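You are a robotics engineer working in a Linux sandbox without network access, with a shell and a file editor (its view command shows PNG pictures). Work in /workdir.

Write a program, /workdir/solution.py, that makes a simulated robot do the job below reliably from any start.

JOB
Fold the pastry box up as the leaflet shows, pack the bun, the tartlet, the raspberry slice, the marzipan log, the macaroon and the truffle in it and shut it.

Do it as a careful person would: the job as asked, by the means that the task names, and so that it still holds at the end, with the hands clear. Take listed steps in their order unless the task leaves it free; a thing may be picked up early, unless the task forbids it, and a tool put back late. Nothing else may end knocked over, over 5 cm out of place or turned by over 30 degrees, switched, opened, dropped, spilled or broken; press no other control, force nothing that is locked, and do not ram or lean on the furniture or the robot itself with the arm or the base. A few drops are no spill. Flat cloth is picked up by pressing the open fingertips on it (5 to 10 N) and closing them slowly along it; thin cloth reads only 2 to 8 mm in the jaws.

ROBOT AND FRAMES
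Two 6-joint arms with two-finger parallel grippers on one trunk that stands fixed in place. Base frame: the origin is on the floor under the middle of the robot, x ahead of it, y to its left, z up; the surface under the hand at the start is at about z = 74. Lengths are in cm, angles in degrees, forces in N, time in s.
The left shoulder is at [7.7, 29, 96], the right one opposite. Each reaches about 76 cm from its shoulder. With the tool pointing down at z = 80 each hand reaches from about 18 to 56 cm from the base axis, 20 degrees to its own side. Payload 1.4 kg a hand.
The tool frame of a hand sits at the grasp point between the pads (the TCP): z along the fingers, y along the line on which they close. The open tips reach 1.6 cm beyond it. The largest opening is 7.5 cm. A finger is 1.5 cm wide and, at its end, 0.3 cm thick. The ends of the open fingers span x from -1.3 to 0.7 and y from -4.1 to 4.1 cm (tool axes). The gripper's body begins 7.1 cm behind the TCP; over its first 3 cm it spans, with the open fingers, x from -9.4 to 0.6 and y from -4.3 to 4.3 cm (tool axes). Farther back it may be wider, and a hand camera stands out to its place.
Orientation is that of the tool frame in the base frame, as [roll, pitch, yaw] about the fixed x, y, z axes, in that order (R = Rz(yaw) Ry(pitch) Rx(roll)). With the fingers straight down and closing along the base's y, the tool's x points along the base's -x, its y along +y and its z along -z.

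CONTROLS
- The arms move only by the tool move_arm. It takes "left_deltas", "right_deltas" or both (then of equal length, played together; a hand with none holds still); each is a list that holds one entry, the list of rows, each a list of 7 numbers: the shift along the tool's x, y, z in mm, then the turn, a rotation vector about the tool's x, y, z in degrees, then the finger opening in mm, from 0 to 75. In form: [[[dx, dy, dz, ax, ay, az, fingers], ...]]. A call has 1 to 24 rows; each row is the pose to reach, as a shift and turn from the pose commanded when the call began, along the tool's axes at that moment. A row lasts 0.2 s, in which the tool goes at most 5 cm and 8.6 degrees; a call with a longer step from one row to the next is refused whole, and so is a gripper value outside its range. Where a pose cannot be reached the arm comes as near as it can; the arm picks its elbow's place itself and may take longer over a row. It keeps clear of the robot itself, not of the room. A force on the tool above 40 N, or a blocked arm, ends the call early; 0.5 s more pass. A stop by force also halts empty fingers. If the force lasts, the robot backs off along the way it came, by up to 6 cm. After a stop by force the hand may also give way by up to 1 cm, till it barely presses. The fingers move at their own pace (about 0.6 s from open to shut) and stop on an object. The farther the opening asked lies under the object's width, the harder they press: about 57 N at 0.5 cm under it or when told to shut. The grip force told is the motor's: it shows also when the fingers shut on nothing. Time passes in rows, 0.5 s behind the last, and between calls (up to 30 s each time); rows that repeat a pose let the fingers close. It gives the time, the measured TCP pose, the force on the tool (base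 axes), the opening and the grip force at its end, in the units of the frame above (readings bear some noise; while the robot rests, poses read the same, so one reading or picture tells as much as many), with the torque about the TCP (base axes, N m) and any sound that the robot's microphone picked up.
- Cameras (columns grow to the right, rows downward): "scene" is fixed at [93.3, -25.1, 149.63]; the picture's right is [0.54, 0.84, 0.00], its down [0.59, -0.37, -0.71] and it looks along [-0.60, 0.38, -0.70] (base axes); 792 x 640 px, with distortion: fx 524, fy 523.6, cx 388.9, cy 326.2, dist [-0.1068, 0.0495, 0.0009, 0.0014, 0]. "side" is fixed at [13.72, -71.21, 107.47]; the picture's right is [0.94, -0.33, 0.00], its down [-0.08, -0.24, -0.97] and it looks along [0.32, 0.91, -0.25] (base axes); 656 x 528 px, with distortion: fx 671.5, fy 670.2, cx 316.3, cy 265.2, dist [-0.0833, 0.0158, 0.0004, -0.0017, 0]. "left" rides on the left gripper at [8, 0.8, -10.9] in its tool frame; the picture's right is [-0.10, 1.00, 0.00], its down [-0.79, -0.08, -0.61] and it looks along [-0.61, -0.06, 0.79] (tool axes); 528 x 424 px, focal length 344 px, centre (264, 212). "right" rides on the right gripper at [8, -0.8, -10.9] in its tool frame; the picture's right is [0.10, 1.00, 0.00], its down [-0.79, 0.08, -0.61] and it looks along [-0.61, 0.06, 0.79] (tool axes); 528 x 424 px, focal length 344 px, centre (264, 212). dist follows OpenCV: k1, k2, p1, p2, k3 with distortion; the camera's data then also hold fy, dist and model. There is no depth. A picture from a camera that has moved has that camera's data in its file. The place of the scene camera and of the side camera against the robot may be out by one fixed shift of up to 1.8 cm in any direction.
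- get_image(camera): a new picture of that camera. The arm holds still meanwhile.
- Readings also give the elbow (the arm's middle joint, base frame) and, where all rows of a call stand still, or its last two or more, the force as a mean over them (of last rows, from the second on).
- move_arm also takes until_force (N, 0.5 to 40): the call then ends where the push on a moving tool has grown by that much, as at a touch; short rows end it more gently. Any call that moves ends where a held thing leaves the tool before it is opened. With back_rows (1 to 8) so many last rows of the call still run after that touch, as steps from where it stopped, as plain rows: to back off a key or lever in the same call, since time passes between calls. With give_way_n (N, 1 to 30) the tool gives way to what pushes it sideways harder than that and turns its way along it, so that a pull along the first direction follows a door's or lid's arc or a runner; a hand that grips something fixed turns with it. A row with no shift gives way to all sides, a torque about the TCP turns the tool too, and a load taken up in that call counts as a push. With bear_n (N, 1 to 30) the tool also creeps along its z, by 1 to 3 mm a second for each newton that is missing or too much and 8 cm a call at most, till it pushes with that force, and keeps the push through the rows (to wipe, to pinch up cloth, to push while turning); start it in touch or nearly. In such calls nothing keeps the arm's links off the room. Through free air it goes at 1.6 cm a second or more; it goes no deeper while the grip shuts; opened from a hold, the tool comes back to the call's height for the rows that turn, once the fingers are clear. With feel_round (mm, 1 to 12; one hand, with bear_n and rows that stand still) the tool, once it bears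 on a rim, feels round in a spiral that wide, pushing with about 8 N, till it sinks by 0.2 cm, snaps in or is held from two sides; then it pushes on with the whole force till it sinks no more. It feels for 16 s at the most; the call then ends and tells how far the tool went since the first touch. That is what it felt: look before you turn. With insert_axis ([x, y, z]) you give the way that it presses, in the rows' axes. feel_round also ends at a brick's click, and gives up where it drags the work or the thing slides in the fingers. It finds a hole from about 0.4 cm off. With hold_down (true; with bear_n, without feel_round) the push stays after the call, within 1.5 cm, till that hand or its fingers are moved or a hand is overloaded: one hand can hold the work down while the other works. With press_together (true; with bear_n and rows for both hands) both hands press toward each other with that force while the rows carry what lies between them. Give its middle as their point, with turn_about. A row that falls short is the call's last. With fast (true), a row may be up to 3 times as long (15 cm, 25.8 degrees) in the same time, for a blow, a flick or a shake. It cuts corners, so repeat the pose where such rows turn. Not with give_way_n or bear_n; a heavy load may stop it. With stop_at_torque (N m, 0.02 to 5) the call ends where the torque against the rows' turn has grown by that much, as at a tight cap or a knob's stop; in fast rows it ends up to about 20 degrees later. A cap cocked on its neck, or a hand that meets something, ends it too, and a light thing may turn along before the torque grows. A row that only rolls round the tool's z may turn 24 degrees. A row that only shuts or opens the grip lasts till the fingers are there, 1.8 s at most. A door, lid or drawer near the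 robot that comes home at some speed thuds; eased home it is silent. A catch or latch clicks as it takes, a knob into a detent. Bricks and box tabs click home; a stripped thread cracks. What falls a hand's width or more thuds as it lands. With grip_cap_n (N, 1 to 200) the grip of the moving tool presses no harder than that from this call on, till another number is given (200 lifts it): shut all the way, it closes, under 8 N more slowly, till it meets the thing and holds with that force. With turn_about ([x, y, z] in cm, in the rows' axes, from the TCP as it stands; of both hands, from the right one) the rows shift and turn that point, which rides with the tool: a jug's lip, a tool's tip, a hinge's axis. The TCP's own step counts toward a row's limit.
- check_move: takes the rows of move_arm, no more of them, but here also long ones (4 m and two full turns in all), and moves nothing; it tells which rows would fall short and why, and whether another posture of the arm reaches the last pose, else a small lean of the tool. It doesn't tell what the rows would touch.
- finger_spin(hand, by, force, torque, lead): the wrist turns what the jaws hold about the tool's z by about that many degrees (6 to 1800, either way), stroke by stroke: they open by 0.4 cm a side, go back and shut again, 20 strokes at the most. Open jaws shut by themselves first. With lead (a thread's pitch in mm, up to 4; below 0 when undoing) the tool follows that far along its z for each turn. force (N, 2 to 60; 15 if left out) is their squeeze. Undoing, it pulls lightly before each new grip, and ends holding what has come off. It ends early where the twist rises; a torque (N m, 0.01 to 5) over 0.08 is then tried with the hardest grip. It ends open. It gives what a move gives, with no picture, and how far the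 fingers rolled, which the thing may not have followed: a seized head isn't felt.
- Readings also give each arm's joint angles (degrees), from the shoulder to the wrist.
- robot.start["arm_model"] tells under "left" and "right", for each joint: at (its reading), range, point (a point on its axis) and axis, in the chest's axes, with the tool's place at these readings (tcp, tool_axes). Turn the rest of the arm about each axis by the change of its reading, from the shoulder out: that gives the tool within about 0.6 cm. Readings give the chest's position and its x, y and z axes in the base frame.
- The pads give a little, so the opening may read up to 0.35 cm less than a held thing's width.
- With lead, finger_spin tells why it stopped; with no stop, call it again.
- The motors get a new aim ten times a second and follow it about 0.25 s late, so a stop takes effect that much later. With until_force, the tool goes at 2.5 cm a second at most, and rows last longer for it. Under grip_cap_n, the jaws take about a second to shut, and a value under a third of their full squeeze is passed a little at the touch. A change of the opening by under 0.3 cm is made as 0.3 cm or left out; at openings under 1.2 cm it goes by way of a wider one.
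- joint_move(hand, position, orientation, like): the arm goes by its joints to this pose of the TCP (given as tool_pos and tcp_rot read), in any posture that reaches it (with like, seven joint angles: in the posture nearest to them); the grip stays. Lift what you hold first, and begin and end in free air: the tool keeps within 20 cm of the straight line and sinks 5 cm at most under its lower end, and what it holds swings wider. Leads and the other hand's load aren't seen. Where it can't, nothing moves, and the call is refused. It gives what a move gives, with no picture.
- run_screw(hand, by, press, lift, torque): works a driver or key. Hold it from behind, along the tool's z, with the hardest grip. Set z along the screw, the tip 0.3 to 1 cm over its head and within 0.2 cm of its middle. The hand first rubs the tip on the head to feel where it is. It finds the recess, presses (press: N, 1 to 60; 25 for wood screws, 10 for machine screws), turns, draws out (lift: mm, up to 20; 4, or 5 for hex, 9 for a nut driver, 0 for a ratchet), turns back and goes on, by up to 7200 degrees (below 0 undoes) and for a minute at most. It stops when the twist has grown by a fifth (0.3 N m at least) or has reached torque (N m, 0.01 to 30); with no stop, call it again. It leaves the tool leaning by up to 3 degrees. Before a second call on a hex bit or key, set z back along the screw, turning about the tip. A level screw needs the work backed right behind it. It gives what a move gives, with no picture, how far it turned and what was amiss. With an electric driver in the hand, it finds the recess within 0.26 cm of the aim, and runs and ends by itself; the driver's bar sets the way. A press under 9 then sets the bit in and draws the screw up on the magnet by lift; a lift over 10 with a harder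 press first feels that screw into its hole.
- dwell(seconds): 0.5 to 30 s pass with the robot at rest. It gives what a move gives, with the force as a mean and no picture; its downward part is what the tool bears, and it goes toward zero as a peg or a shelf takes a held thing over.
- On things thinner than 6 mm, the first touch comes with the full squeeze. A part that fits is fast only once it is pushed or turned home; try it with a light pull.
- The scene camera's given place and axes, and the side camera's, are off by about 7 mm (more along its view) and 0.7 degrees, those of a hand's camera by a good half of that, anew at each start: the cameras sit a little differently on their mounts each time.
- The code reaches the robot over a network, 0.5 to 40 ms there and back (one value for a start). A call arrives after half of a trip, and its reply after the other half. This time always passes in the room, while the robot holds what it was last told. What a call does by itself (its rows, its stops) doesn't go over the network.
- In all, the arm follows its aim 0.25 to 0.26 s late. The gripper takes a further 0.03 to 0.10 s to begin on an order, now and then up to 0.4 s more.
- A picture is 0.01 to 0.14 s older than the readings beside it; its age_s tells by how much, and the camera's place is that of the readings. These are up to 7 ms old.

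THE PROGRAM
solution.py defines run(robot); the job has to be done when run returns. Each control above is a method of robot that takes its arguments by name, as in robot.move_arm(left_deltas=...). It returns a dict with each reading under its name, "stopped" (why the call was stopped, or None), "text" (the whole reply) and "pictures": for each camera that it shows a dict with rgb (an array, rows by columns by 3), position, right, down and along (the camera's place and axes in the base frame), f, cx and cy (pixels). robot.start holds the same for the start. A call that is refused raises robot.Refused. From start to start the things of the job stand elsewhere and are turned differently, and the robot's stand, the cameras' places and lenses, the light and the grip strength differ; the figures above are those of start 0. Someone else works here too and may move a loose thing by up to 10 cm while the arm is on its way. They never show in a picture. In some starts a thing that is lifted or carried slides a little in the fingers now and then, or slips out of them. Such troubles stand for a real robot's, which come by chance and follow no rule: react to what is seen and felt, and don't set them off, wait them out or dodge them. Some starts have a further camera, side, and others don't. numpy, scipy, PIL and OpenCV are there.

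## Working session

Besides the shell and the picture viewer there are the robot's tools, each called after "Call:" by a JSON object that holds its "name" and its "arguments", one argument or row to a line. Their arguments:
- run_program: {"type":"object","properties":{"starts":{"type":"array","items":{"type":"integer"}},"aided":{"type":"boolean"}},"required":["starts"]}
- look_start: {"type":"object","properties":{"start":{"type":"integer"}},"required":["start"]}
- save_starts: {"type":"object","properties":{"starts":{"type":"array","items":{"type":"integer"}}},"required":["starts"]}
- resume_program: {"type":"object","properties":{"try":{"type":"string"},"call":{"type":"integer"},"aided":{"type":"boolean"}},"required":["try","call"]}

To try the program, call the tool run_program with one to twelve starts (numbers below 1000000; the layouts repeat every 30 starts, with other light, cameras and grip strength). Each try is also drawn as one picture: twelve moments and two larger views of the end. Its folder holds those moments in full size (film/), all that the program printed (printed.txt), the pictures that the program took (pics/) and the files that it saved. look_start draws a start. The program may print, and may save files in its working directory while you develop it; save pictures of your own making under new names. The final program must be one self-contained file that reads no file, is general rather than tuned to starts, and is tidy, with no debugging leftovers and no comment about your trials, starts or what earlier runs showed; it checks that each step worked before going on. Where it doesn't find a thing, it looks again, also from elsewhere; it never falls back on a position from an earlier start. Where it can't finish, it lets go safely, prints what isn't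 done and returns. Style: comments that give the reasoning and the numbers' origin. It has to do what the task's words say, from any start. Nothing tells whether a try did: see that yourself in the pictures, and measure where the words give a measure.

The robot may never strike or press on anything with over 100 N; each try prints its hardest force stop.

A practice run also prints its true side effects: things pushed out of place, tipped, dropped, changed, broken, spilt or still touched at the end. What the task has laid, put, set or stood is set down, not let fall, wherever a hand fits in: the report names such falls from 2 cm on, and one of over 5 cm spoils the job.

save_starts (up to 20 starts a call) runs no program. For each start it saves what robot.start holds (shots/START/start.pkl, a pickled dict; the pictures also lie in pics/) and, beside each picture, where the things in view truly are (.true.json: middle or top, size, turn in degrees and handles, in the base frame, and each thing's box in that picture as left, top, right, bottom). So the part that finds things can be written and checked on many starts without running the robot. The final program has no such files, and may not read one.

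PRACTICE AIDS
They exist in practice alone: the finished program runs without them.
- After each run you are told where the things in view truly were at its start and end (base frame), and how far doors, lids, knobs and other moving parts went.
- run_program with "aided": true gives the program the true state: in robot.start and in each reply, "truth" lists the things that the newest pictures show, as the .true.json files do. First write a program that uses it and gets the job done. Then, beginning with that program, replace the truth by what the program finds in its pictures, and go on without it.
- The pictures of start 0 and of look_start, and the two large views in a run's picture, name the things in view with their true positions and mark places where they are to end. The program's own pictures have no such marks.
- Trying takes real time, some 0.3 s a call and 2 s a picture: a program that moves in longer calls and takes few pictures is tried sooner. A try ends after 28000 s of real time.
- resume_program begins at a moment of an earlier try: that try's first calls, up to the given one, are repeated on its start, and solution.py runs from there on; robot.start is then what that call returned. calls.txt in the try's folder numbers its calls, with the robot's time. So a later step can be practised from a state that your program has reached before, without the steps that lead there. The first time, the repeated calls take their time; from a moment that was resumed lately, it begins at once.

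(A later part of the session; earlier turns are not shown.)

```bash
cd /workdir && cat src/30_vision.py src/40_calibrate.py src/45_ground.py src/50_plan.py src/80_run.py
```

```text
# ---------------------------------------------------------------------------------- seeing the box

OUTLINE, FAINT, BUSY = range(3)      # how a mark shows: card against table, a crease, card on card
BLURS = 7, 5, 3.5, 2.5, 2, 1.5, 1.5  # how far, in pixels, a mark feels for its line in each round of a fit
FAR_BLURS = (20, 20, 14, 14, 10, 10) + BLURS
Marks = namedtuple("Marks", "points panels normals looks scale")
# A fit holds the first camera with what is known of its pose, the standard errors of the place and
# the loose creases, the marks found and sought on each panel, and the share found of all sought.
Fit = namedtuple("Fit", "box eye axes information doubt found support count")


def sample(image, pixels):
    pixels = pixels.astype(np.float32)
    return cv2.remap(image, pixels[..., 0], pixels[..., 1], cv2.INTER_LINEAR, borderValue=0)


class View:
    """A picture with its camera, and the maps that things are found by."""

    def __init__(self, picture, arm=None, others=(), mount=None):
        """`arm` carries the camera, `others` may be in its way, and `mount` is a fixed camera's true pose."""
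        self.picture, self.rgb = picture, picture["rgb"]
        if arm:
            (self.eye, self.axes), self.joints, self.tip = arm.camera(), arm.joints, arm.pose()[0]
        else:
            u, _, vt = np.linalg.svd(np.array([picture[k] for k in ("right", "down", "along")], float).T)
            self.eye, self.axes = mount or (np.array(picture["position"], float), u @ vt)    # the given axes are rounded
        self.free = self.clear_of_arms(arm, others)
        image = self.rgb.astype(np.float32) + 4
        smooth = cv2.GaussianBlur(image, (0, 0), 0.9)
        # The cameras deepen dark colours, each by its own amount; adding some grey evens that out.
        red, green, blue = np.moveaxis(np.log(smooth + 26), -1, 0)
        self.colours = np.dstack([(red + green + blue) / 3, red - green, green - blue])
        # log(red / blue) ignores light and shade; card stands about 0.27 above the table in it.
        self.tan = np.log(smooth[..., 0] / smooth[..., 2])
        self.light = np.log(cv2.GaussianBlur(image.mean(2), (0, 0), 0.6))
        # The flutes in a cut edge show as dark dashes, which make the picture busy there.
        slopes = cv2.Sobel(self.light, -1, 1, 0) ** 2 + cv2.Sobel(self.light, -1, 0, 1) ** 2
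        self.busy = np.sqrt(cv2.GaussianBlur(slopes, (0, 0), 1.3)) / 8

    def clear_of_arms(self, rider, others):
        """1 where no part of the robot is in the way.  A hand's body fills the last quarter of its own picture."""
        mask = np.zeros(self.rgb.shape[:2], np.uint8)
        parts = [part for arm in others for part in arm.parts()] + [grid((0, PLATFORM[0]), (-42, 42), (88, PLATFORM[1]))]
        if rider:
            mask[int(0.77 * len(mask)):] = 1
            parts += rider.parts()[:2]
        for part in parts:
            part = part[(part - self.eye) @ self.axes[:, 2] > 2]
            if len(part) > 2:
                cv2.fillConvexPoly(mask, cv2.convexHull(np.int32(self.project(part))), 1)
        return 1 - cv2.dilate(mask, np.ones((17, 17), np.uint8)).astype(np.float32)

    def pixels(self, Q):
        """Pixels of points given in the camera's own axes."""
        depth, p = np.maximum(Q[..., 2], 1e-3), self.picture
        x, y = Q[..., 0] / depth, Q[..., 1] / depth
        if "dist" in p:
            k1, k2, p1, p2, k3 = p["dist"]
            r2 = np.minimum(x * x + y * y, 1.3)           # the polynomial holds only within the picture
            gain = 1 + r2 * (k1 + r2 * (k2 + r2 * k3))
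            x, y = x * gain + 2 * p1 * x * y + p2 * (r2 + 2 * x * x), y * gain + p1 * (r2 + 2 * y * y) + 2 * p2 * x * y
        return np.stack([p["f"] * x + p["cx"] - 0.5, p.get("fy", p["f"]) * y + p["cy"] - 0.5], -1)

    def project(self, points):
        return self.pixels((points - self.eye) @ self.axes)


def flat_marks(box):
    return np.array([abs(box.angles[name]) < 12 for name in NAMES])[MARK_PANEL]


def outline_of(box, eye):
    """The marks, the way off each across the line of sight, and whether the mark is part of the outline:
    an edge or a folded crease, beside which a ray meets no panel (all in the box's frame)."""
    turns, shifts = placements(box.angles)
    P, along = box.marks(), np.einsum("nij,nj->ni", turns[MARK_PANEL], MARK_ALONG)
    beside = np.cross(along, P - eye)
    beside *= (np.sign((beside * np.cross(along, turns[MARK_PANEL, :, 2])).sum(1)) / np.linalg.norm(beside, axis=1))[:, None]
    return P, beside, np.isinf(ray_hits(eye, P + 0.6 * beside, turns, shifts).min(0)) & ((MARK_KIND == CUT) | ~flat_marks(box))


def visible_marks(view, box, eye, axes, left_out=()):
    """The box's marks that this camera sees, and what each should look like from there."""
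    eye, axes = (eye - box.origin) @ box.R, box.R.T @ axes
    turns, shifts = placements(box.angles)
    P, _, alone = outline_of(box, eye)
    along, normal = np.einsum("nij,nj->ni", turns[MARK_PANEL], MARK_ALONG), turns[MARK_PANEL, :, 2]
    project = lambda points: view.pixels((points - eye) @ axes)
    uv, distance = project(P), np.linalg.norm(P - eye, axis=1)
    scale = view.picture["f"] / distance                                   # pixels to the cm
    run = project(P + 0.1 * along) - uv
    length = np.linalg.norm(run, axis=1) + 1e-9
    normals = np.c_[run[:, 1], -run[:, 0]] / length[:, None]
    across = ((project(P + 0.1 * np.cross(along, normal)) - uv) * normals).sum(1)
    normals *= np.where(across < 0, -1, 1)[:, None]
    facing = np.sign(((eye - P) * normal).sum(1))

    hits = ray_hits(eye, P + normal * (facing * HALF_CARD)[:, None], turns, shifts)
    hits[MARK_PANEL, np.arange(len(P))] = np.inf
    seen = (hits.min(0) > 1 - 0.45 / distance) & (length > 0.03 * scale) & (sample(view.free, uv[None])[0] > 0.9)
    flat_crease = (MARK_KIND == CREASE) & flat_marks(box) & (facing > 0) & (abs(across) > 0.04 * scale)
    seen &= alone | np.isin(MARK_KIND, (CUT, SLOT)) | flat_crease
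    seen &= ~np.isin(MARK_PANEL, left_out)

    looks = np.where(alone, OUTLINE, np.where(MARK_KIND == CREASE, FAINT, BUSY))
    outer_face = np.sign(((project(P + 0.1 * normal) - uv) * normals).sum(1))
    lift = HALF_CARD * np.where(looks == OUTLINE, outer_face, np.where(MARK_KIND == CUT, 0, facing))
    return Marks(*(a[seen] for a in (MARK_POINT + np.outer(lift, UP), MARK_PANEL, normals, looks, scale)))


def line_evidence(view, uv, marks, reach):
    """How much each pixel within reach along each mark's normal looks like that mark, 0 to 1."""
    pad = 9
    offsets = np.arange(-reach - pad, reach + pad + 1)
    line = uv[:, None] + offsets[None, :, None] * marks.normals[:, None]
    sideways = (0.12 * marks.scale[:, None] * np.c_[-marks.normals[:, 1], marks.normals[:, 0]])[:, None]
    strip = lambda image: sum(sample(image, line + k * sideways) for k in range(-2, 3)) / 5
    at = lambda a, k: a[:, pad + k:a.shape[1] - pad + k]

    tan, busy, light = strip(view.tan), strip(view.busy), cv2.blur(strip(view.light), (3, 1))
    step = (at(tan, -2) + at(tan, -1) / 2 - at(tan, 1) / 2 - at(tan, 2)) / 1.5
    # The shadow under a raised flap is browner than the card.  It fades out slowly, which is no edge,
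    # and against it the true edge shows as a drop in light.
    step -= np.maximum(np.minimum(at(tan, -7) - at(tan, -3), at(tan, 3) - at(tan, 7)), 0)
    step = np.maximum(step, (at(light, -3) - at(light, 0) - 0.25) * 0.3)
    width = np.clip(np.round(0.4 * marks.scale), 2, 7).astype(int)[:, None]      # half a crease's width
    columns = np.arange(pad, len(offsets) - pad)[None]
    dip = np.minimum(*(np.take_along_axis(light, columns + s * width, 1) for s in (1, -1))) - at(light, 0)
    dashes = at(busy, 0) - np.minimum(at(busy, -5), at(busy, 5)) / 2
    # Each is scaled by about half of what a true line gives; a dip over 0.2 is a slot, not a crease.
    strength = np.choose(marks.looks[:, None], [step / 0.15, np.where(dip < 0.2, dip / 0.06, 0), dashes / 0.045])
    strength = (np.maximum(strength, 0) ** 2).astype(np.float32)
    peak = cv2.dilate(strength, np.ones((1, 7), np.uint8))
    free = cv2.erode(strip(view.free), np.ones((1, 7), np.uint8))
    return strength ** 2 / ((1 + peak) * (peak + 1e-6)) * (at(free, 0) > 0.95)


def nearest_line(evidence, blur):
    """The offset of the line within about `blur` pixels of each mark, and the trust in it."""
    offsets = np.arange(evidence.shape[1]) - evidence.shape[1] // 2
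    weights = evidence * np.exp(-0.5 * (offsets / blur) ** 2)
    total = weights.sum(1)
    return (weights * offsets).sum(1) / (total + 1e-9), total / (total + 0.35 + 0.02 * blur)


def fit_box(views, box, loose=(), unknown=(), play=(0.12, 0.3), blurs=BLURS, roam=2.0):
    """Draws the box's marks onto the lines in the pictures.  It varies the box's place (by about
    `roam` cm), the loose creases and, by `play` (cm, degrees), each camera.  What hangs on an unknown
    crease is left out."""
    own = 3 + len(loose)
    spread = np.r_[[roam, roam, 3 * roam], [4 if name in ("wall top", "inner wall") else 15 for name in loose], np.tile(np.repeat(play, 3), len(views))]
    left_out = [NAMES.index(name) for name in carried_by(unknown)]

    def varied(x, k):
        other = Box(box.place + x[:3], box.angles)
        other.angles.update({name: box.angles[name] + change for name, change in zip(loose, x[3:])})
        view, (shift, tilt) = views[k], x[own + 6 * k:][:6].reshape(2, 3)
        pivot, R = view.eye + 16 * view.axes[:, 2], turn(tilt, 1)             # about the fingertips
        return other, pivot + shift + R @ (view.eye - pivot), R @ view.axes

    def pixels(x, k, marks):
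        other, eye, axes = varied(x, k)
        return views[k].pixels((other.point(other.marks(marks.points, marks.panels)) - eye) @ axes)

    x = np.zeros(len(spread))
    for blur in blurs:
        information, pull, found = np.zeros((len(x), len(x))), np.zeros(len(x)), np.zeros((len(NAMES), 2))
        for k, view in enumerate(views):
            marks = visible_marks(view, *varied(x, k), left_out)
            if not len(marks.points):
                continue
            uv, J = pixels(x, k, marks), np.zeros((len(marks.points), len(x)))
            offsets, trust = nearest_line(line_evidence(view, uv, marks, int(3 * blur) + 1), blur)
            for i in (*range(own), *range(own + 6 * k, own + 6 * k + 6)):
                J[:, i] = ((pixels(x + 0.01 * np.eye(len(x))[i], k, marks) - uv) * marks.normals).sum(1) / 0.01
            weights = trust * np.array([1, 0.5, 0.4])[marks.looks] / (2 * blur ** 2)
            information, pull = information + J.T @ (J * weights[:, None]), pull + J.T @ (weights * offsets)
            np.add.at(found, marks.panels, np.c_[trust > 0.4, np.ones(len(trust))])
        x = x + np.linalg.solve(information + np.diag(spread ** -2), pull - x / spread ** 2)
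    doubt = np.sqrt(np.diag(np.linalg.inv(information + np.diag(spread ** -2))))[:own]
    hit, count = found.sum(0)
    return Fit(*varied(x, 0), information[own:own + 6, own:own + 6], doubt, found, hit / max(count, 20), count)


def score_box(views, box, unknown, blur):
    """Marks that find their line count for a guess, and those that don't against it."""
    score = 0.0
    for view in views:
        marks = visible_marks(view, box, view.eye, view.axes, [NAMES.index(name) for name in carried_by(unknown)])
        if len(marks.points):
            uv = view.project(box.point(box.marks(marks.points, marks.panels)))
            trust = nearest_line(line_evidence(view, uv, marks, int(3 * blur)), blur)[1]
            score += ((trust - 0.35) * np.array([1, 0.4, 0.7])[marks.looks]).sum()
    return score


def search_box(view, box, span, swing, pitch, keep=3, unknown=()):
    """The likeliest places within span (cm) and swing (degrees), on a grid of that pitch: those where
    card colour lies inside the box's outline and table colour outside it."""
    eye = (view.eye - box.origin) @ box.R if swing < 90 else 100 * UP
    P, beside, alone = outline_of(box, eye)
    chosen = alone & ~np.isin(MARK_PANEL, [NAMES.index(name) for name in carried_by(unknown)])
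    chosen = np.flatnonzero(chosen)[::max(1, int(1.5 * pitch))]
    if not len(chosen):
        return [box.place]
    P, out = P[chosen], beside[chosen] * 0.9 * pitch
    shifts = grid(*[np.arange(-span, span + 0.01, pitch)] * 2, [0.0]).astype(np.float32)
    yaws, scores = box.place[2] + np.arange(-swing, swing + 0.01, 3 * pitch), []
    for yaw in yaws:
        inner, outer = (view.project((box.origin + (P + s * out) @ turn(UP, yaw).T).astype(np.float32) + shifts[:, None])
                        for s in (-1, 1))
        step = sample(view.tan, inner) - sample(view.tan, outer)
        shade = sample(view.light, inner) - sample(view.light, outer)
        like = np.exp(-((step - 0.28) / 0.14) ** 2) * (shade > -0.9) * (shade < 0.25)
        scores.append(((like - 0.25) * sample(view.free, inner) * sample(view.free, outer)).sum(1))
    scores, places = np.array(scores), []
    for _ in range(keep):
        i, k = np.unravel_index(scores.argmax(), scores.shape)
        places.append([*(box.place[:2] + shifts[k, :2]), yaws[i]])
        scores[np.ix_(abs(wrap(yaws - yaws[i])) < 8 * pitch, abs(shifts - shifts[k]).max(1) < 2.5 * pitch)] = -np.inf
    return places


def merit(fit):
    return fit.count * (fit.support - 0.45)


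def find_box(views, box, span, swing, pitch, unknown=(), **options):
    """The best fit from the likeliest places in each picture."""
    places = [place for view in views for place in search_box(view, box, span, swing, pitch, 4 - min(len(views), 2), unknown)]
    return max((fit_box(views, Box(place, box.angles), unknown=unknown, **options) for place in places), key=merit)


def best_guess(views, box, guesses, unknown):
    """The box with those crease angles that the pictures bear out best.  The three likeliest of the
    guesses, if they are unlike each other, are refined before they are compared."""
    names = [name for name in guesses[0] if all(name in guess for guess in guesses)]
    boxes = sorted((Box(box.place, {**box.angles, **guess}) for guess in guesses), key=lambda guess: -score_box(views, guess, unknown, 3))
    likely = []
    for guess in boxes:
        if len(likely) < 3 and all(abs(guess.marks() - other.marks()).max() > 0.9 for other in likely):
            likely.append(guess)
    refined = [fit_box(views, guess, names, unknown, (0.01, 0.01), (4, 3, 2), 0.1).box for guess in likely]
    return max(refined, key=lambda guess: score_box(views, guess, unknown, 2))


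def make_out(views, box, guesses):
    """Fits the box's place, and for each list of guesses the angles of the creases that all of them name."""
    groups = [[name for name in group[0] if all(name in guess for guess in group)] for group in guesses]
    creases = sum(groups, [])
    fit = fit_box(views, box, unknown=creases)
    if fit.support < 0.65:
        fit = max(fit, find_box(views, box, 6, 18, 0.7, creases), key=merit)
    box = fit.box
    if fit.support < 0.5:
        return fit
    for k, group in enumerate(guesses):
        box = best_guess(views, box, group, sum(groups[k + 1:], []))
    return fit_box(views, box, creases, blurs=(4, 3, 2, 1.5, 1.5), roam=0.5)


# ------------------------------------------------------------------------------------- calibration

# The joints read up to 5 degrees off, which puts the fingertips 2 cm out.  The flat blank is a good
# target: each picture of it tells where the camera truly was, and a few postures tell the offsets.
REPEAT = np.repeat([0.07, 0.2], 3)      # cm and degrees that the joints' play leaves unexplained


def solve_calibration(arm, sights, place, doubt):
    """The calibration and the blank's place (known within `doubt`) that best explain the sights,
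    each of which is a view and its fit.  Also gives each sight's misfit in standard deviations."""
    spread = np.r_[CALIBRATION_SPREAD, doubt]
    weights = [np.linalg.cholesky(np.linalg.inv(np.linalg.inv(fit.information + 1e-3 * np.eye(6))
                                                + np.diag(REPEAT ** 2))).T for _, fit in sights]

    def misfits(x):
        box, rows = Box(place + x[15:]), []
        for (view, fit), weight in zip(sights, weights):
            eye, axes = arm.camera(view.joints, x[:15])
            R = fit.box.R @ box.R.T
            eye, axes = fit.box.origin + R @ (eye - box.origin), R @ axes
            shift = eye - fit.eye + 16 * (axes - fit.axes)[:, 2]
            rows.append(weight @ np.r_[shift, turn_vector(axes @ fit.axes.T)])
        return np.array(rows)

    x, trust = np.r_[arm.calibration, 0, 0, 0], np.ones(len(sights))
    for round_ in range(6):
        r = misfits(x)
        if round_ > 1:                                    # a picture that was misread loses its say
            trust = 1 / (1 + (r ** 2).mean(1) / 6)
        J = np.array([((misfits(x + 0.01 * e) - r) * trust[:, None]).ravel() / 0.01 for e in np.eye(18)]).T
        x -= np.linalg.solve(J.T @ J + np.diag(spread ** -2.0), J.T @ (r * trust[:, None]).ravel() + x / spread ** 2)
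    return x[:15], place + x[15:], np.sqrt((misfits(x) ** 2).mean(1))


def sight_of_box(view, box):
    """Where the camera stood over the box."""
    return fit_box([view], box, play=(1.2, 3), roam=0.01, blurs=FAR_BLURS)


def sighting(arm, target, azimuth, lean, distance, tilt=0):
    """The pose whose camera looks that way at the target, and has it in the clear upper part of its
    picture (26 degrees off the fingers)."""
    R = turn(UP, azimuth) @ turn(X, tilt) @ turn(Y, -lean) @ DOWN
    return Step(target - R @ (distance * np.array([-sin(26), 0, cos(26)]) + arm.camera_place), R, 0)


def calibration_steps(arm, box, count=9):
    """Poses that look at the box and are as unlike in their joint angles as may be, in a short round."""
    steps = [sighting(arm, box.point(-3 * Y), *choice)
             for choice in grid(np.arange(0, 360, 15), (-24, -12, 0, 12), (27, 32), (-28, -14, 0, 14, 28))]
    steps = [step for step in steps if arm.margin(step.tip, step.R) > 6 and hand_points(arm, step)[:, 2].min() > TABLE + 9.5]
    if len(steps) < count:
        return []
    q = np.array([arm.joints_for(step.tip, step.R)[0] for step in steps]) * [1, 1, 1, 1, 1.5, 0.5]
    chosen = [np.linalg.norm(q - q.mean(0), axis=1).argmin()]
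    while len(chosen) < count:
        chosen.append(np.linalg.norm(q[:, None] - q[chosen], axis=2).min(1).argmax())
    return [steps[k] for k in sorted(chosen, key=lambda k: q[k, 5])]


# ---------------------------------------------------------------------------------- the free table

class Ground:
    """Where the table is bare, from pictures of the scene camera with the arms in different places."""
    CELL = 0.5
    XS, YS = np.arange(5, 90, CELL), np.arange(-45, 80, CELL)

    def __init__(self, views, box):
        cells = grid(self.XS, self.YS, [TABLE]).reshape(len(self.XS), len(self.YS), 3)
        under = ray_hits(1e4 * UP, (cells.reshape(-1, 3) - box.origin) @ box.R, *placements(box.angles))
        off_blank = self.distance(np.isfinite(under.min(0)).reshape(cells.shape[:2]))
        seen, bare, dark = np.any([self.classify(view, cells, off_blank) for view in views], 0)
        blank = off_blank < 1.3
        # The near edge runs across the robot's front, and the blank lies on the table.
        firm = self.shape(bare | blank & seen, cv2.MORPH_OPEN, 1.5)[:, (self.YS > 0) & (self.YS < 55)]
        firsts = [self.XS[column.argmax()] for column in firm.T if column.any()]
        self.edge = min(np.percentile(firsts, 20), box.point(box.marks())[:, 0].min() + 5)

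        # A hidden cell is taken to be like the nearest one seen.  Slivers of table colour are no room,
        # and specks such as knots in the wood are no obstacles.
        nearest = tuple(distance_transform_edt(~seen, return_distances=False, return_indices=True))
        free = self.shape(bare[nearest] | blank, cv2.MORPH_OPEN, 1.5)
        labels = cv2.connectedComponents(np.uint8(free), connectivity=4)[1]
        free = self.shape(labels == labels.flat[off_blank.argmin()], cv2.MORPH_CLOSE, 1)
        # The board is the one broad dark patch.  A hand may pass over it, but not over what else there is.
        # The box may overhang the near edge, where all but the board is the floor or the robot itself.
        board = (dark & ~bare)[nearest] & ~free & (self.XS > self.edge + 2)[:, None]
        by_board = self.distance(self.shape(self.shape(board, cv2.MORPH_CLOSE, 3), cv2.MORPH_OPEN, 6)) < 5
        free |= (self.XS < self.edge + 14)[:, None] & ~by_board
        self.room = [self.distance(~clear) - self.distance(clear) for clear in (free, free | by_board)]

    def distance(self, mask):
        return distance_transform_edt(~mask) * self.CELL

    def shape(self, mask, how, radius):
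        disc = cv2.getStructuringElement(cv2.MORPH_ELLIPSE, (int(2 * radius / self.CELL) + 1,) * 2)
        return cv2.morphologyEx(np.uint8(mask), how, disc) > 0

    def classify(self, view, cells, off_blank):
        """The cells seen, those bare, and those of dark wood.  The table's colour drifts with the glare,
        so it is learnt round the blank and followed outward."""
        uv = view.project(cells)
        seen = sample(view.free, uv) > 0.9
        colour = np.stack([sample(view.tan, uv), sample(cv2.blur(view.light, (3, 3)), uv)], -1)
        expected = np.median(colour[seen & (off_blank > 1.3) & (off_blank < 4)], 0)
        spread = lambda a: cv2.GaussianBlur(a, (0, 0), 7 / self.CELL).reshape(a.shape)
        for reach in (4, 7, 10, 14, 18, 24, 30, 40):
            tan, light = np.moveaxis(colour - expected, -1, 0)
            # The leaflet is 0.15 bluer than the table; shade makes the table a little redder as well as darker.
            bare = seen & (abs(tan + 0.15 * light) < 0.055) & (light > -0.4) & (light < 0.2)
            trusted = np.float32(bare & (off_blank > 1.3) & (off_blank < reach))[..., None]
            expected = (spread(colour * trusted) + 1e-3 * expected) / (spread(trusted) + 1e-3)
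        return seen, bare, seen & (tan > 0.08) & (light < -0.45)

    def room_for(self, places, points):
        """How near, at each place of the box, these points of its frame come to an obstacle (below 0
        inside one).  The pastries on their board are 3 cm high, and the leaflet leans back."""
        room = np.full(len(places), np.inf)
        c, s = cos(places[:, 2]), sin(places[:, 2])
        for x, y, z in points:
            i = np.clip((places[:, 0] + c * x - s * y - self.XS[0]) / self.CELL + 0.5, 0, len(self.XS) - 1).astype(int)
            k = np.clip((places[:, 1] + s * x + c * y - self.YS[0]) / self.CELL + 0.5, 0, len(self.YS) - 1).astype(int)
            room = np.minimum(room, self.room[int(z > 3.3)][i, k] + 0.2 * max(z, 0))
        return room


# -------------------------------------------------------------------------- a place for each step

# No one place of the box suits every fold, and the table has little room to spare.  So each step
# names its needs: for a hand, the poses (in the box's frame) of each way in which it could be done.
Need = namedtuple("Need", "arm ways")
COMFORT = np.array([6.0, 1.5, 2.0])     # to spare: degrees in the joints, cm to obstacles, cm to the table's edge
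HOME = np.array([37, 22, 0])            # the place that suits most steps; staying near it saves moves


def margins(arm, step, places):
    turns = yaw_turns(places[:, 2])
    return arm.margin(np.c_[places[:, :2], np.full(len(places), TABLE)] + turns @ step.tip, turns @ step.R)


def hand_points(arm, step):
    """The hand's outermost points: fingertips, finger roots and plates, camera."""
    half = step.opening / 2
    points = [(x, sign * (half + y), z) for x, y, z in ((0, 0.3, 0), (0, 1.4, -3.5), (0, 2.8, -8), (-9.4, 2.8, -7)) for sign in (1, -1)]
    return step.tip + np.array(points + [arm.camera_place + 2.5 * X]) @ step.R.T


def box_comfort(ground, box, places):
    room = ground.room_for(places, box.marks()[MARK_KIND == CUT][::4])
    return room / COMFORT[1], (places[:, 0] - 7 - ground.edge) / COMFORT[2]


def comfort(ground, box, places, needs):
    """How well each place suits the needs (1 is well, 0 is barely), and the best way for each need."""
    total, chosen = np.minimum(np.minimum(*box_comfort(ground, box, places)), 1.8), []
    for arm, ways in needs:
        scores = []
        for steps in ways.values():
            score = np.where(total > -1.5, 3.0, -2)
            for step in steps:
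                live = np.flatnonzero(score > -1.5)
                parts = [score[live], margins(arm, step, places[live]) / COMFORT[0],
                         ground.room_for(places[live], hand_points(arm, step)) / COMFORT[1] + 0.5]
                if step.force is not None and step.force[2] < -5:     # a press needs the table under it
                    parts.append((places[live, 0] + (yaw_turns(places[live, 2]) @ step.at)[:, 0] - ground.edge) / COMFORT[2])
                score[live] = np.min(parts, 0)
            scores.append(score)
        # Ways are listed best first; a later one has to be clearly easier.
        preferred = np.argmax(np.minimum(scores, 1) - 0.02 * np.arange(len(ways))[:, None], 0)
        total = np.minimum(total, np.max(scores, 0))
        chosen.append([list(ways)[k] for k in preferred])
    return total, chosen


def plan_slide(ground, box, arm, grips, needs):
    """The place that suits the needs best, and the grip and the path that take the box there."""
    axes = [np.arange(box.place[k] - (box.place[k] - low) // 1, high) for k, low, high in ((0, 22, 56), (1, 0, 46))]
    axes.append(box.place[2] + np.arange(-129, 130, 3))
    places = grid(*axes)
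    index = np.arange(len(places)).reshape([len(axis) for axis in axes])
    start = np.abs(places - box.place).sum(1).argmin()
    room, support = box_comfort(ground, box, places)
    toll = 1 + 10 * np.clip(1.5 - room, 0, 10) ** 2 + 4 * np.clip(-2 - support, 0, 10) ** 2
    a, b = (np.concatenate([np.moveaxis(index, k, 0)[part].ravel() for k in range(3)]) for part in (slice(-1), slice(1, None)))

    routes = []
    for step in grips:
        dear = toll + 10 * np.clip(4 - margins(arm, step, places), 0, 30) ** 2
        graph = coo_matrix(((dear[a] + dear[b]) / 2, (a, b)), shape=(len(places),) * 2)
        routes.append((*dijkstra(graph, directed=False, indices=start, return_predecessors=True), dear))
    costs = np.array([cost + dear[start] for cost, _, dear in routes])
    goals = np.flatnonzero((room > -0.5) & (support > -0.5) & (costs.min(0) < costs.min() + 6000))
    if not len(goals):
        return -np.inf, None, None
    worth = comfort(ground, box, places[goals], needs)[0]
    best = np.argmax(np.minimum(worth, 1.1) - 0.1 * np.log1p(costs.min(0)[goals] / 30) - costs.min(0)[goals] / 1000 - np.linalg.norm((places[goals] - HOME) / [40, 40, 100], axis=1))
    choice = costs[:, goals[best]].argmin()
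    path = [goals[best]]
    while path[-1] != start:
        path.append(routes[choice][1][path[-1]])
    # A running mean takes the stairs out of the grid's path.
    path = places[path[::-1]]
    padded = np.pad(path, ((2, 4), (0, 0)), "edge")
    return worth[best], choice, np.mean([padded[k:k + len(path) + 2] for k in range(5)], 0)


def run(robot):
    job = Job(robot)
    steps = [("find the blank", job.get_bearings), ("fold the sides", job.fold_sides),
             ("calibrate the right arm", job.calibrate_right), ("fold the ears", job.fold_ears),
             ("crease the inner wall", job.crease_hook), ("lock the front wall", job.fold_front),
             *((f"fold the {name}", partial(job.fold_flap, name, least)) for name, least in LID_FOLDS.items()),
             ("fold the back wall", job.fold_back),
             *((f"pack the {name}", partial(job.pack, name)) for name in PASTRIES),
             ("check that all are packed", job.pack_strays), ("shut the box", job.shut)]
    # Each step goes by what it sees, so after a mishap it can simply begin again.
    mishaps = 0
    while steps:
        try:
            steps[0][1]()
            steps.pop(0)
        except (Trouble, GiveUp) as reason:
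            job.retreat()
            mishaps += 1
            if isinstance(reason, GiveUp) or mishaps > 6:
                print(f"Stopped: {reason}.  Not done: {', '.join(what for what, _ in steps)}.")
                break
    else:
        print("The box is folded, packed and shut.")
    for arm in (job.right, job.left):
        with suppress(Trouble):
            job.park(arm)
```

```bash
cd /workdir && cat dev/l.sh; cat dev/ed.py; cat dev/build.py; ls runs/073_start54 | head; grep -n "stopped\|STOP\|Trouble" runs/073_start54/printed.txt | head -20
```

```text
#!/bin/bash
# l.sh run_start from to
awk -v a=$2 -v b=$3 '($1+0>=a && $1+0<=b) || ($1=="NOTE" && $2>=a && $2<=b)' /workdir/runs/$1/out.txt | cut -c1-${W:-118}; echo
def sub(f,a,b):
    s=open(f).read(); assert s.count(a)==1,(f,a,s.count(a)); open(f,'w').write(s.replace(a,b))
def between(f,a,b,new):
    s=open(f).read(); i=s.index(a); j=s.index(b,i) if b else len(s); open(f,'w').write(s[:i]+new+s[j:])
H,A,M,V,C,G,P,F,K,J=['/workdir/src/'+n+'.py' for n in '00_head 10_arm 20_model 30_vision 40_calibrate 45_ground 50_plan 55_fold 60_pastry 70_job'.split()]
import sys,glob,pickle,base64
src=''.join(open(f).read() for f in sorted(glob.glob('/workdir/src/*.py')))
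res=None
if len(sys.argv)>2:
    d=glob.glob(f'/workdir/runs/{sys.argv[2]}*')[0]; M=pickle.load(open(d+'/marks.pkl','rb'))
    if sys.argv[3].isdigit():
        n=int(sys.argv[3]); D=pickle.loads(max([m for m in M.values() if m[0]<=n],key=lambda m:m[0])[1]); log=pickle.load(open(d+'/log.pkl','rb'))
        st=[e for e in log if e[0]==n+1][0][4]; D['T']=[e for e in log if e[0]==n][0][5]; D['box']=(st['place'],st['angles']); D['arms']=st.get('arms') or [dict(calibration=c,sure=False) for c in st['cal']]; b=pickle.dumps(D)
    else: n,b=M[sys.argv[3]]
    res=(n,base64.b64encode(b).decode()); print('resume',d.split('/')[-1],n)
code=src+open('/workdir/dev/wrap.py').read()+open('/workdir/dev/xlib.py').read()+f'\nRESUME={res!r}\n'+open(f'/workdir/dev/{sys.argv[1]}.py').read()
compile(code,'s','exec'); open('/workdir/solution.py','w').write(code)
calls.txt
film
film.png
log.pkl
marks.pkl
out.txt
pics
printed.txt
solution.py
```

```bash
cd /workdir && cat dev/xlib.py; cat dev/sum.py; cat dev/locks.py
```

```text
# tracing of the real program
def _trace(owner,name,after=None,before=None):
    f=owner[name] if isinstance(owner,dict) else getattr(owner,name)
    def g(*a,**k):
        if before: before(*a,**k)
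        try: out=f(*a,**k)
        except Trouble as e:
            if before: say('>> Trouble in',name,str(e)[:110])
            raise
        if after: after(out,*a,**k)
        return out
    if isinstance(owner,dict): owner[name]=g
    else: setattr(owner,name,g)
def _short(a): return ' '.join((f'H{x.point[0]:.0f},{x.point[1]:.0f}f{x.flip}' if isinstance(x,Hinge) else f'{x:.0f}' if isinstance(x,float) else x.side if isinstance(x,Arm) else str(x)) for x in a)
for _n in('pinch_up','overfold','flatten','fold_ear','hold_down','scoop_hook','lift_front','raise_front','lock_front','lift_lid','raise_back','shut_lid'):
    _trace(globals(),_n,before=lambda job,*a,_n=_n,**k: say('>>',job.robot.n,_n,_short(a)))
def _looked(out,job,*g):
    r=job.robot; names=[n for x in g for n in x[-1]]; f=job.last
    if 'pastry box' not in r.T: return say('>>',r.n,'look',job.box.place,*[f'{SHORT[n]}={job.box.angles[n]:.0f}' for n in names],f's{f.support:.2f}')
    b=r.box(); e=job.box.place-b.place; e[2]=wrap(e[2])
    say('>>',r.n,'look @%.1f,%.1f,%.0f err %.1f,%.1f,%.1f'%(*job.box.place,*e),*[f'{SHORT[n]}={job.box.angles[n]:.0f}/{b.angles[n]:.0f}' for n in NAMES[1:] if n in names or abs(job.box.angles[n]-b.angles[n])>6],f's{f.support:.2f}')
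    if 'wall top' in names and len(names)==1: b.angles['wall top']+=b.angles['inner wall']
    if TRUE_ANGLES: job.box.angles.update({n:b.angles[n] for n in names})
_trace(Job,'look',after=_looked)
_trace(Job,'slide',before=lambda job,h,a,path: say('>>',job.robot.n,'slide',_short([h]),path[-1].round(0),len(path)))
_trace(globals(),'plan_slide',after=lambda out,*a: say('>> plan %.2f'%out[0]))
_trace(globals(),'comfort',after=lambda out,g,b,p,n: len(p)==1 and out[0][0]<.55 and say('>> comfort %.2f'%out[0][0]))
_trace(Job,'calibrate',after=lambda out,job,arm,d: say('>>',job.robot.n,'cal',arm.side,out,arm.calibration[:9].round(1)))
_trace(globals(),'solve_calibration',after=lambda out,arm,s,*a: say('>> mis',out[2].round(1)))
_trace(Job,'approach',before=lambda *a: None)
def _bear(out,job):
    r=job.robot
    if 'pastry box' in r.T: r.offset=job.box.place-r.box().place; r.offset[2]=wrap(r.offset[2])
    say('>> bearings',job.box.place,r.offset,'edge',job.ground.edge)
_trace(Job,'get_bearings',after=_bear)
def _true(job,n):
    t=job.robot.T.get(n); return None if t is None else np.r_[t['centre'][:2]+job.robot.offset[:2],t['foot_top_z'][0],t['yaw']]
def _perr(job,n,p):
    t=_true(job,n)
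    if t is None or p is None: return ''
    e=p-t; e[3]=wrap(2*e[3])/2*(n in LONG); k=job.robot.T[n]['tilt']
    return ('e%.1f,%.1f'%tuple(e[:2]) if abs(e[:2]).max()>.65 else '')+(' z%.1f'%e[2] if abs(e[2])>.25 else '')+(' a%.0f'%e[3] if abs(e[3])>10 else '')+(' tilt%d'%k if k>5 else '')
_trace(Job,'locate',after=lambda out,job,n,**k: say('>> P',job.robot.n,n[:3],'?' if out is None else ('in ' if job.box.holds(out[:3]) else '')+_perr(job,n,out)))
_trace(globals(),'choose_grip',after=lambda out,job,n,p: say('>> grip %.2f'%out[0],out[1] and np.round(out[1]),out[2]) or out[0]<.6 and say('>> P grip%.1f'%out[0]))
_trace(globals(),'pick_up',after=lambda out,job,n,w: say('>> P pick',_perr(job,n,out),'o%.1f'%job.right.opening),before=lambda *a:None)
_trace(globals(),'carry',before=lambda *a:None)
_trace(globals(),'set_down',before=lambda *a:None)
_trace(Job,'box_has_stayed',after=lambda out,job: out or say('>> P BOX MOVED'))
TRUE_ANGLES=False
STAGES=dict(bearings=lambda j:j.get_bearings(),sides=lambda j:j.fold_sides(),rcal=lambda j:j.calibrate_right(),ears=lambda j:j.fold_ears(),hook=lambda j:j.crease_hook(),front=lambda j:j.fold_front(),
  wings=lambda j:[j.fold_flap(n,86) for n in('left lid wing','right lid wing')],flap=lambda j:j.fold_flap('lid flap',74),back=lambda j:j.fold_back(),pack=lambda j:[j.pack(n) for n in PASTRIES]+[j.pack_strays()],shut=lambda j:j.shut())
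def stages(job,a,b):
    k=list(STAGES)
    for n in k[k.index(a):k.index(b)+1]: STAGES[n](job); job.robot.mark(n)
# terse summary: sum.py 066 [start]
import sys,glob,re,os
for d in sorted(glob.glob(f'/workdir/runs/{sys.argv[1]}_start{sys.argv[2] if len(sys.argv)>2 else "*"}')):
    if not os.path.exists(d+'/out.txt'): print('####',d,'no out'); continue
    out=['####',os.path.basename(d)]; L=open(d+'/out.txt',errors='ignore').read().split('\n'); last=''
    for i,l in enumerate(L):
        if l.startswith('== MARK'): out.append('\n ['+l[8:]+']')
        elif l.startswith('>> Trouble'):
            t=l.split(None,4)[-1]; t='40N' if 'limit' in t else 'BLOCKED' if 'blocked' in t else 'LOST' if 'left the tool' in t else t[:40]
            if t!=last: out.append(f'!{t}!')
            last=t; continue
        elif m:=re.match(r'>> (\d+) look @(\S+) err (\S+)(.*) s(\S+)',l):
            e=[float(x) for x in m[3].split(',')]; a=[]
            for n,x,y in re.findall(r'(\w+)=(-?\d+)/(-?\d+)',m[4]): a.append(f'{n}={x}' + (f'/{y}' if abs(int(x)-int(y))>4 else ''))
            out.append('→'+','.join(a)+(f' ERR{m[3]}' if max(abs(e[0]),abs(e[1]))>.45 or abs(e[2])>2 else '')+(f' s{m[5]}' if float(m[5])<.75 else '')+';')
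        elif m:=re.match(r'>> (\d+) look \[(.*)\](.*) s(\S+)',l): out.append('→'+m[3].strip().replace(' ',',')+(f' s{m[4]}' if float(m[4])<.75 else '')+';')
        elif m:=re.match(r'>> (\d+) slide \S+ \[(.*)\]',l): out.append(f'{m[1]}:slide({",".join(x.rstrip(".") for x in m[2].split())})')
        elif m:=re.match(r'>> (\d+) (pinch_up|overfold|flatten|scoop_hook|lift_front|raise_front|lock_front|lift_lid|raise_back|shut_lid)',l): out.append(f'{m[1]}:{m[2].split("_")[0]}')
        elif m:=re.match(r'>> \d+ cal (\w+) False',l): out.append(f'!cal {m[1]}!')
        elif m:=re.match(r'>> plan (\S+)',l):
            if float(m[1])<.3: out.append(f'(plan{m[1]})')
        elif l.startswith('>> P '): out.append(l[5:]+';')
        elif l.startswith('!!'): out.append('\n'+'\n'.join(L[i:i+(1 if 'GiveUp' in l else 25)]))
        elif l.startswith('END'): out.append(l)
        elif 'click' in l: out.append('click')
        elif 'thud' in l: out.append('THUD')
        if l.startswith('>>'): last=''
    print(' '.join(out))
import glob,re,sys
for f in sorted(glob.glob('/workdir/runs/0[4-9]*/out.txt')+glob.glob('/workdir/runs/1*/out.txt')):
    if f.split('/')[-2][:3]<sys.argv[1]: continue
    S={}; cur=None
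    def end():
        if cur: print(f.split('/')[-2][:3],f.split('start')[1][:-8],cur['h'],cur['s'],'| maxE %.0f minT %.0f'%(cur['e'],cur['t']),'click' if cur['c'] else 'FAIL','40N' if cur['n'] else '')
    for l in open(f):
        m=re.match(r'>> (\d+) (\w+) (.*)',l)
        if m and m[2] in('lock_front','look'):
            end(); cur=None
            if m[2]=='lock_front': cur=dict(h=m[1]+' '+m[3],s=' '.join(f'{k}={S.get(k,0):.0f}' for k in('F','T','I','lS','rS','lFE','rFE')),e=0,t=99,c=0,n=0)
        elif re.match(r'\d+ [lr] ',l):
            for k,v in re.findall(r'(\w+)=(-?[\d.]+)',l): S[k]=float(v)
            if cur: cur['e']=max(cur['e'],S.get('lFE',0),S.get('rFE',0)); cur['t']=min(cur['t'],S.get('T',0))
        elif cur and 'NOTE' in l: cur['c']|='click' in l; cur['n']|='40 N' in l
    end()
```

```bash
cd /workdir && grep -n "40 N" runs/073_start54/out.txt | cut -c1-150 | head; bash dev/l.sh 073_start54 440 470; cat dev/wrap.py
```

```text
414:   NOTE 436 stopped in row 4 (right hand): the force on the tool passed its limit at 40 N (the readings are from after the stop); the commanded po
416:>> Trouble in lock_front stopped in row 4 (right hand): the force on the tool passed its limit at 40 N (the readings are from after the
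440 r -0.7,-7.8,12.60 z28,-2 o4.68 g14 f-3,-7,-4
441 r 2.0,-7.8,21.83 z0,-1 o4.51 g55 f2,0,0 F=35 T=25 I=86.8 rS=81 rFE=77 lFE=76 @28.0,-38.4,-41.4 t38
442 l -38.1,52.4,13.17 z17,-24 o0.00 g43 f-1,-0,-2 @27.9,-38.2,-40.4 t37
443 l -38.0,52.6,13.27 z17,-24 o0.00 g42 f-0,-1,1
444 l -28.5,36.0,16.83 z1,14 o0.00 g42 f-1,0,-1
446 l -33.4,49.1,17.58 z-2,-4 o0.00 g42 f-4,-1,-1
447 l -31.0,56.5,17.14 z3,-13 o0.00 g42 f-2,-2,-1
449 l -56.7,61.6,21.85 z0,-0 o0.00 g42 f1,1,1
451 l -29.8,29.3,16.88 z10,9 o0.00 g42 f-1,-0,0
453 l -25.2,43.9,17.49 z-1,-7 o0.00 g42 f1,-0,0
454 l -22.5,47.1,17.15 z-1,-14 o0.00 g42 f-7,-3,-2
456 l -32.6,39.4,16.97 z13,-5 o0.00 g43 f3,1,1
458 l -21.1,30.7,19.30 z1,-0 o0.00 g42 f6,0,2
459 l -20.5,30.6,19.17 z0,0 o0.00 g42 f-4,-0,-1
461 l -57.0,61.5,21.54 z-0,-0 o0.00 g43 f1,5,2
463 l -19.5,50.4,18.13 z9,-8 o0.00 g42 f7,3,2
464 l -15.6,44.6,17.26 z9,-10 o0.00 g42 f-4,-2,-2
466 l -15.6,29.7,17.30 z11,9 o0.00 g42 f0,1,1


# ================= dev only =================
import zlib, pickle, base64, time, traceback
np.set_printoptions(precision=2, suppress=True, linewidth=200)
_out=open('out.txt','w')
def say(*a):
    _out.write(' '.join(str(x) for x in a)+'\n'); _out.flush()
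SHORT={'front wall':'F','wall top':'T','inner wall':'I','back wall':'B','lid':'L','lid flap':'LF','right side':'rS','left side':'lS','right front ear':'rFE','left front ear':'lFE','right back ear':'rBE','left back ear':'lBE','right lid wing':'rW','left lid wing':'lW'}
class Logged:
    def __init__(s,robot,n0=0):
        s.r=robot; s.start=robot.start; s.Refused=robot.Refused; s.n=n0; s.log=[]; s.T={}; s.shown={}; s.job=None; s.marks={}; s.offset=np.zeros(3); s.verbose=True; s.sides=['left']; s.see(robot.start)
    def see(s,rep):
        t=rep.get('truth') or []
        for x in (t if isinstance(t,list) else t['things']): s.T[x['name']]=x
    def __getattr__(s,name):
        def call(**k):
            rep=getattr(s.r,name)(**k); s.n+=1; s.see(rep); j=s.job
            st=None if j is None or getattr(j,'box',None) is None else dict(place=j.box.place.copy(),angles=dict(j.box.angles),cal=[j.left.calibration.copy(),j.right.calibration.copy()],arms=[{k:getattr(a,k) for k in('calibration','aim','aim_opening','sure')} for a in(j.left,j.right)])
            s.log.append((s.n,name,k,dict(rep),st,dict(s.T)))
            if name=='move_arm': s.sides=[h for h in('left','right') if h+'_deltas' in k]
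            if name not in('get_image','check_move'):
                odd=[l for l in rep['text'].split('\n') if l and not l.startswith(('t:','left_','right_','chest','left joints allow','right joints allow','stops so far'))]
                if odd: say('   NOTE',s.n,' | '.join(odd)[:170])
                if s.verbose and j is not None and getattr(j,'box',None) is not None:
                    pass
                    for h in getattr(s,'sides',['left']):
                        arm=getattr(j,h); arm.read(rep); s.line(arm,rep)
            return rep
        return call
    def box(s):
        t=s.T['pastry box']; b=Box(np.r_[t['centre'][:2],t['yaw']]+s.offset)
        for n in NAMES[1:]: b.angles[n]=s.T.get('pastry box '+n,{}).get('now',0.)
        return b
    def line(s,arm,rep):
        b=s.box() if 'pastry box' in s.T else s.job.box; tip,R=arm.pose(); p=(tip-b.origin)@b.R; ch=[]
        if 'pastry box' in s.T:
            for n in NAMES[1:]:
                if abs(b.angles[n]-s.shown.get(n,0))>.7: ch.append(f'{SHORT[n]}={b.angles[n]:.{int(n in("wall top","inner wall") and b.angles[n]>65)}f}'); s.shown[n]=b.angles[n]
            t=s.T['pastry box']; pl=np.r_[b.place,t['tilt']]
            if np.abs(pl-s.shown.get('pl',0)).max()>.25: ch.append('@%.1f,%.1f,%.1f t%.0f'%tuple(pl)); s.shown['pl']=pl
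        z=b.R.T@R[:,2]; f=b.R.T@np.array(rep.get(arm.side+'_mean force',arm.force))
        say(f"{s.n} {arm.side[0]} {p[0]:.1f},{p[1]:.1f},{p[2]:.2f} z{np.degrees(np.arcsin(z[0])):.0f},{np.degrees(np.arcsin(z[1])):.0f} o{arm.opening:.2f} g{arm.grip:.0f} f{f[0]:.0f},{f[1]:.0f},{f[2]:.0f}",*ch)
    def mark(s,name):
        j=s.job; say('== MARK',name,s.n)
        s.marks[name]=(s.n,pickle.dumps(dict(T=s.T,offset=s.offset,arms=[{k:getattr(a,k) for k in('calibration','aim','aim_opening','sure')} for a in(j.left,j.right)],box=(j.box.place,j.box.angles),extra=dict(mount=j.mount,ground=zlib.compress(pickle.dumps(j.ground.__dict__)),pastries=getattr(j,'pastries',None) and {k:tuple(v) for k,v in j.pastries.items()}))))
def run(robot):
    r=Logged(robot,RESUME[0] if RESUME else 0); job=(Job if 'Job' in globals() else Body)(r); r.job=job
    if RESUME:
        d=pickle.loads(base64.b64decode(RESUME[1])); r.T={**d['T'],**r.T}; r.offset=d.get('offset',np.zeros(3))
        for a,x in zip((job.left,job.right),d['arms']): a.__dict__.update(x)
        job.box=Box(*d['box']); job.mount=d['extra']['mount']; job.ground=Ground.__new__(Ground); job.ground.__dict__.update(pickle.loads(zlib.decompress(d['extra']['ground'])))
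        r.marks['resumed']=(RESUME[0],base64.b64decode(RESUME[1]))
    try: main(job)
    except GiveUp as e: say('!! GiveUp',e)
    except Exception: say('!!'+traceback.format_exc()[-900:])
    finally: say('END',r.n,r.log[-1][3].get('t') if r.log else 0); pickle.dump(r.log,open('log.pkl','wb')); pickle.dump(r.marks,open('marks.pkl','wb'))
```

```bash
cd /workdir && bash dev/l.sh 073_start54 421 441; sed -n 434,442p runs/073_start54/calls.txt | cut -c1-200
```

```text
421 l -2.5,2.5,-0.11 z1,-26 o0.00 g42 f-2,-0,22
422 r 0.5,-11.7,10.42 z30,39 o7.48 g0 f-3,-3,3
424 r 0.5,-11.6,7.58 z30,39 o7.48 g0 f-1,-0,3
425 r 0.3,-11.7,7.22 z29,39 o7.48 g0 f-0,0,-0
426 r 0.2,-9.9,4.34 z29,39 o7.48 g0 f-2,-4,2
427 r 0.1,-6.3,6.75 z30,48 o7.50 g2 f-1,-8,7 F=95 T=50 rFE=114 lS=75 lFE=111 @36.4,22.6,-0.4 t0
428 r 0.1,-6.5,6.49 z30,48 o6.72 g1 f-1,-10,4 rFE=117 lFE=112
429 r 0.2,-5.9,5.04 z30,27 o5.46 g0 f-4,-13,8 T=57 I=13 rFE=119 lS=78 lFE=118
430 r 0.2,-5.7,5.21 z30,20 o5.00 g0 f-4,-17,13 I=16 rFE=120 lS=79 lFE=119
431 r 0.4,-6.0,5.20 z31,35 o6.11 g2 f1,-7,4 F=94 T=59 I=5 rFE=111 lFE=111
432 r 0.3,-5.9,4.85 z30,27 o5.54 g1 f-2,-14,5 T=63 I=13 rFE=113 lS=81 lFE=113
433 r 0.2,-5.9,4.66 z30,17 o4.89 g8 f-2,-14,13 F=92 T=57 I=30 lS=83
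434 r 0.2,-6.0,4.58 z30,5 o4.41 g19 f-3,-13,17 F=92 T=41 I=58 rFE=111 lS=85 lFE=111
435 r 0.2,-6.5,4.42 z30,1 o3.65 g24 f-3,-9,17 T=25 I=82.9 rFE=106 lS=86 lFE=106
   NOTE 436 stopped in row 4 (right hand): the force on the tool passed its limit at 40 N (the readings are from after
436 r -0.4,-7.3,0.65 z29,-1 o2.60 g2 f0,2,0 F=88 T=84.4 I=75.2 rFE=90 lS=89 lFE=90
437 r -1.0,-6.8,6.05 z28,-2 o4.75 g16 f4,10,-5 F=69 T=27 I=67.9 B=11 rFE=86 lS=81 lFE=85 @35.2,21.1,-3.4 t11
438 l -1.8,3.8,8.17 z-1,-30 o0.00 g42 f-0,-0,-2 F=58 T=35 I=72.0 B=3 rFE=83 lFE=82 @34.7,22.7,-2.4 t9
439 r -0.8,-7.8,12.45 z28,-1 o4.68 g14 f1,2,-1 F=49 T=37 rFE=80 lFE=79 @34.6,22.7,-2.4 t17
440 r -0.7,-7.8,12.60 z28,-2 o4.68 g14 f-3,-7,-4
441 r 2.0,-7.8,21.83 z0,-1 o4.51 g55 f2,0,0 F=35 T=25 I=86.8 rS=81 rFE=77 lFE=76 @28.0,-38.4,-41.4 t38

434 1093.7 s move_arm
435 1095.7 s move_arm
436 1096.8 s move_arm
437 1099.7 s move_arm
438 1102.2 s move_arm
439 1103.2 s move_arm
440 1103.9 s joint_move
441 1109.0 s move_arm
442 1110.0 s move_arm
```

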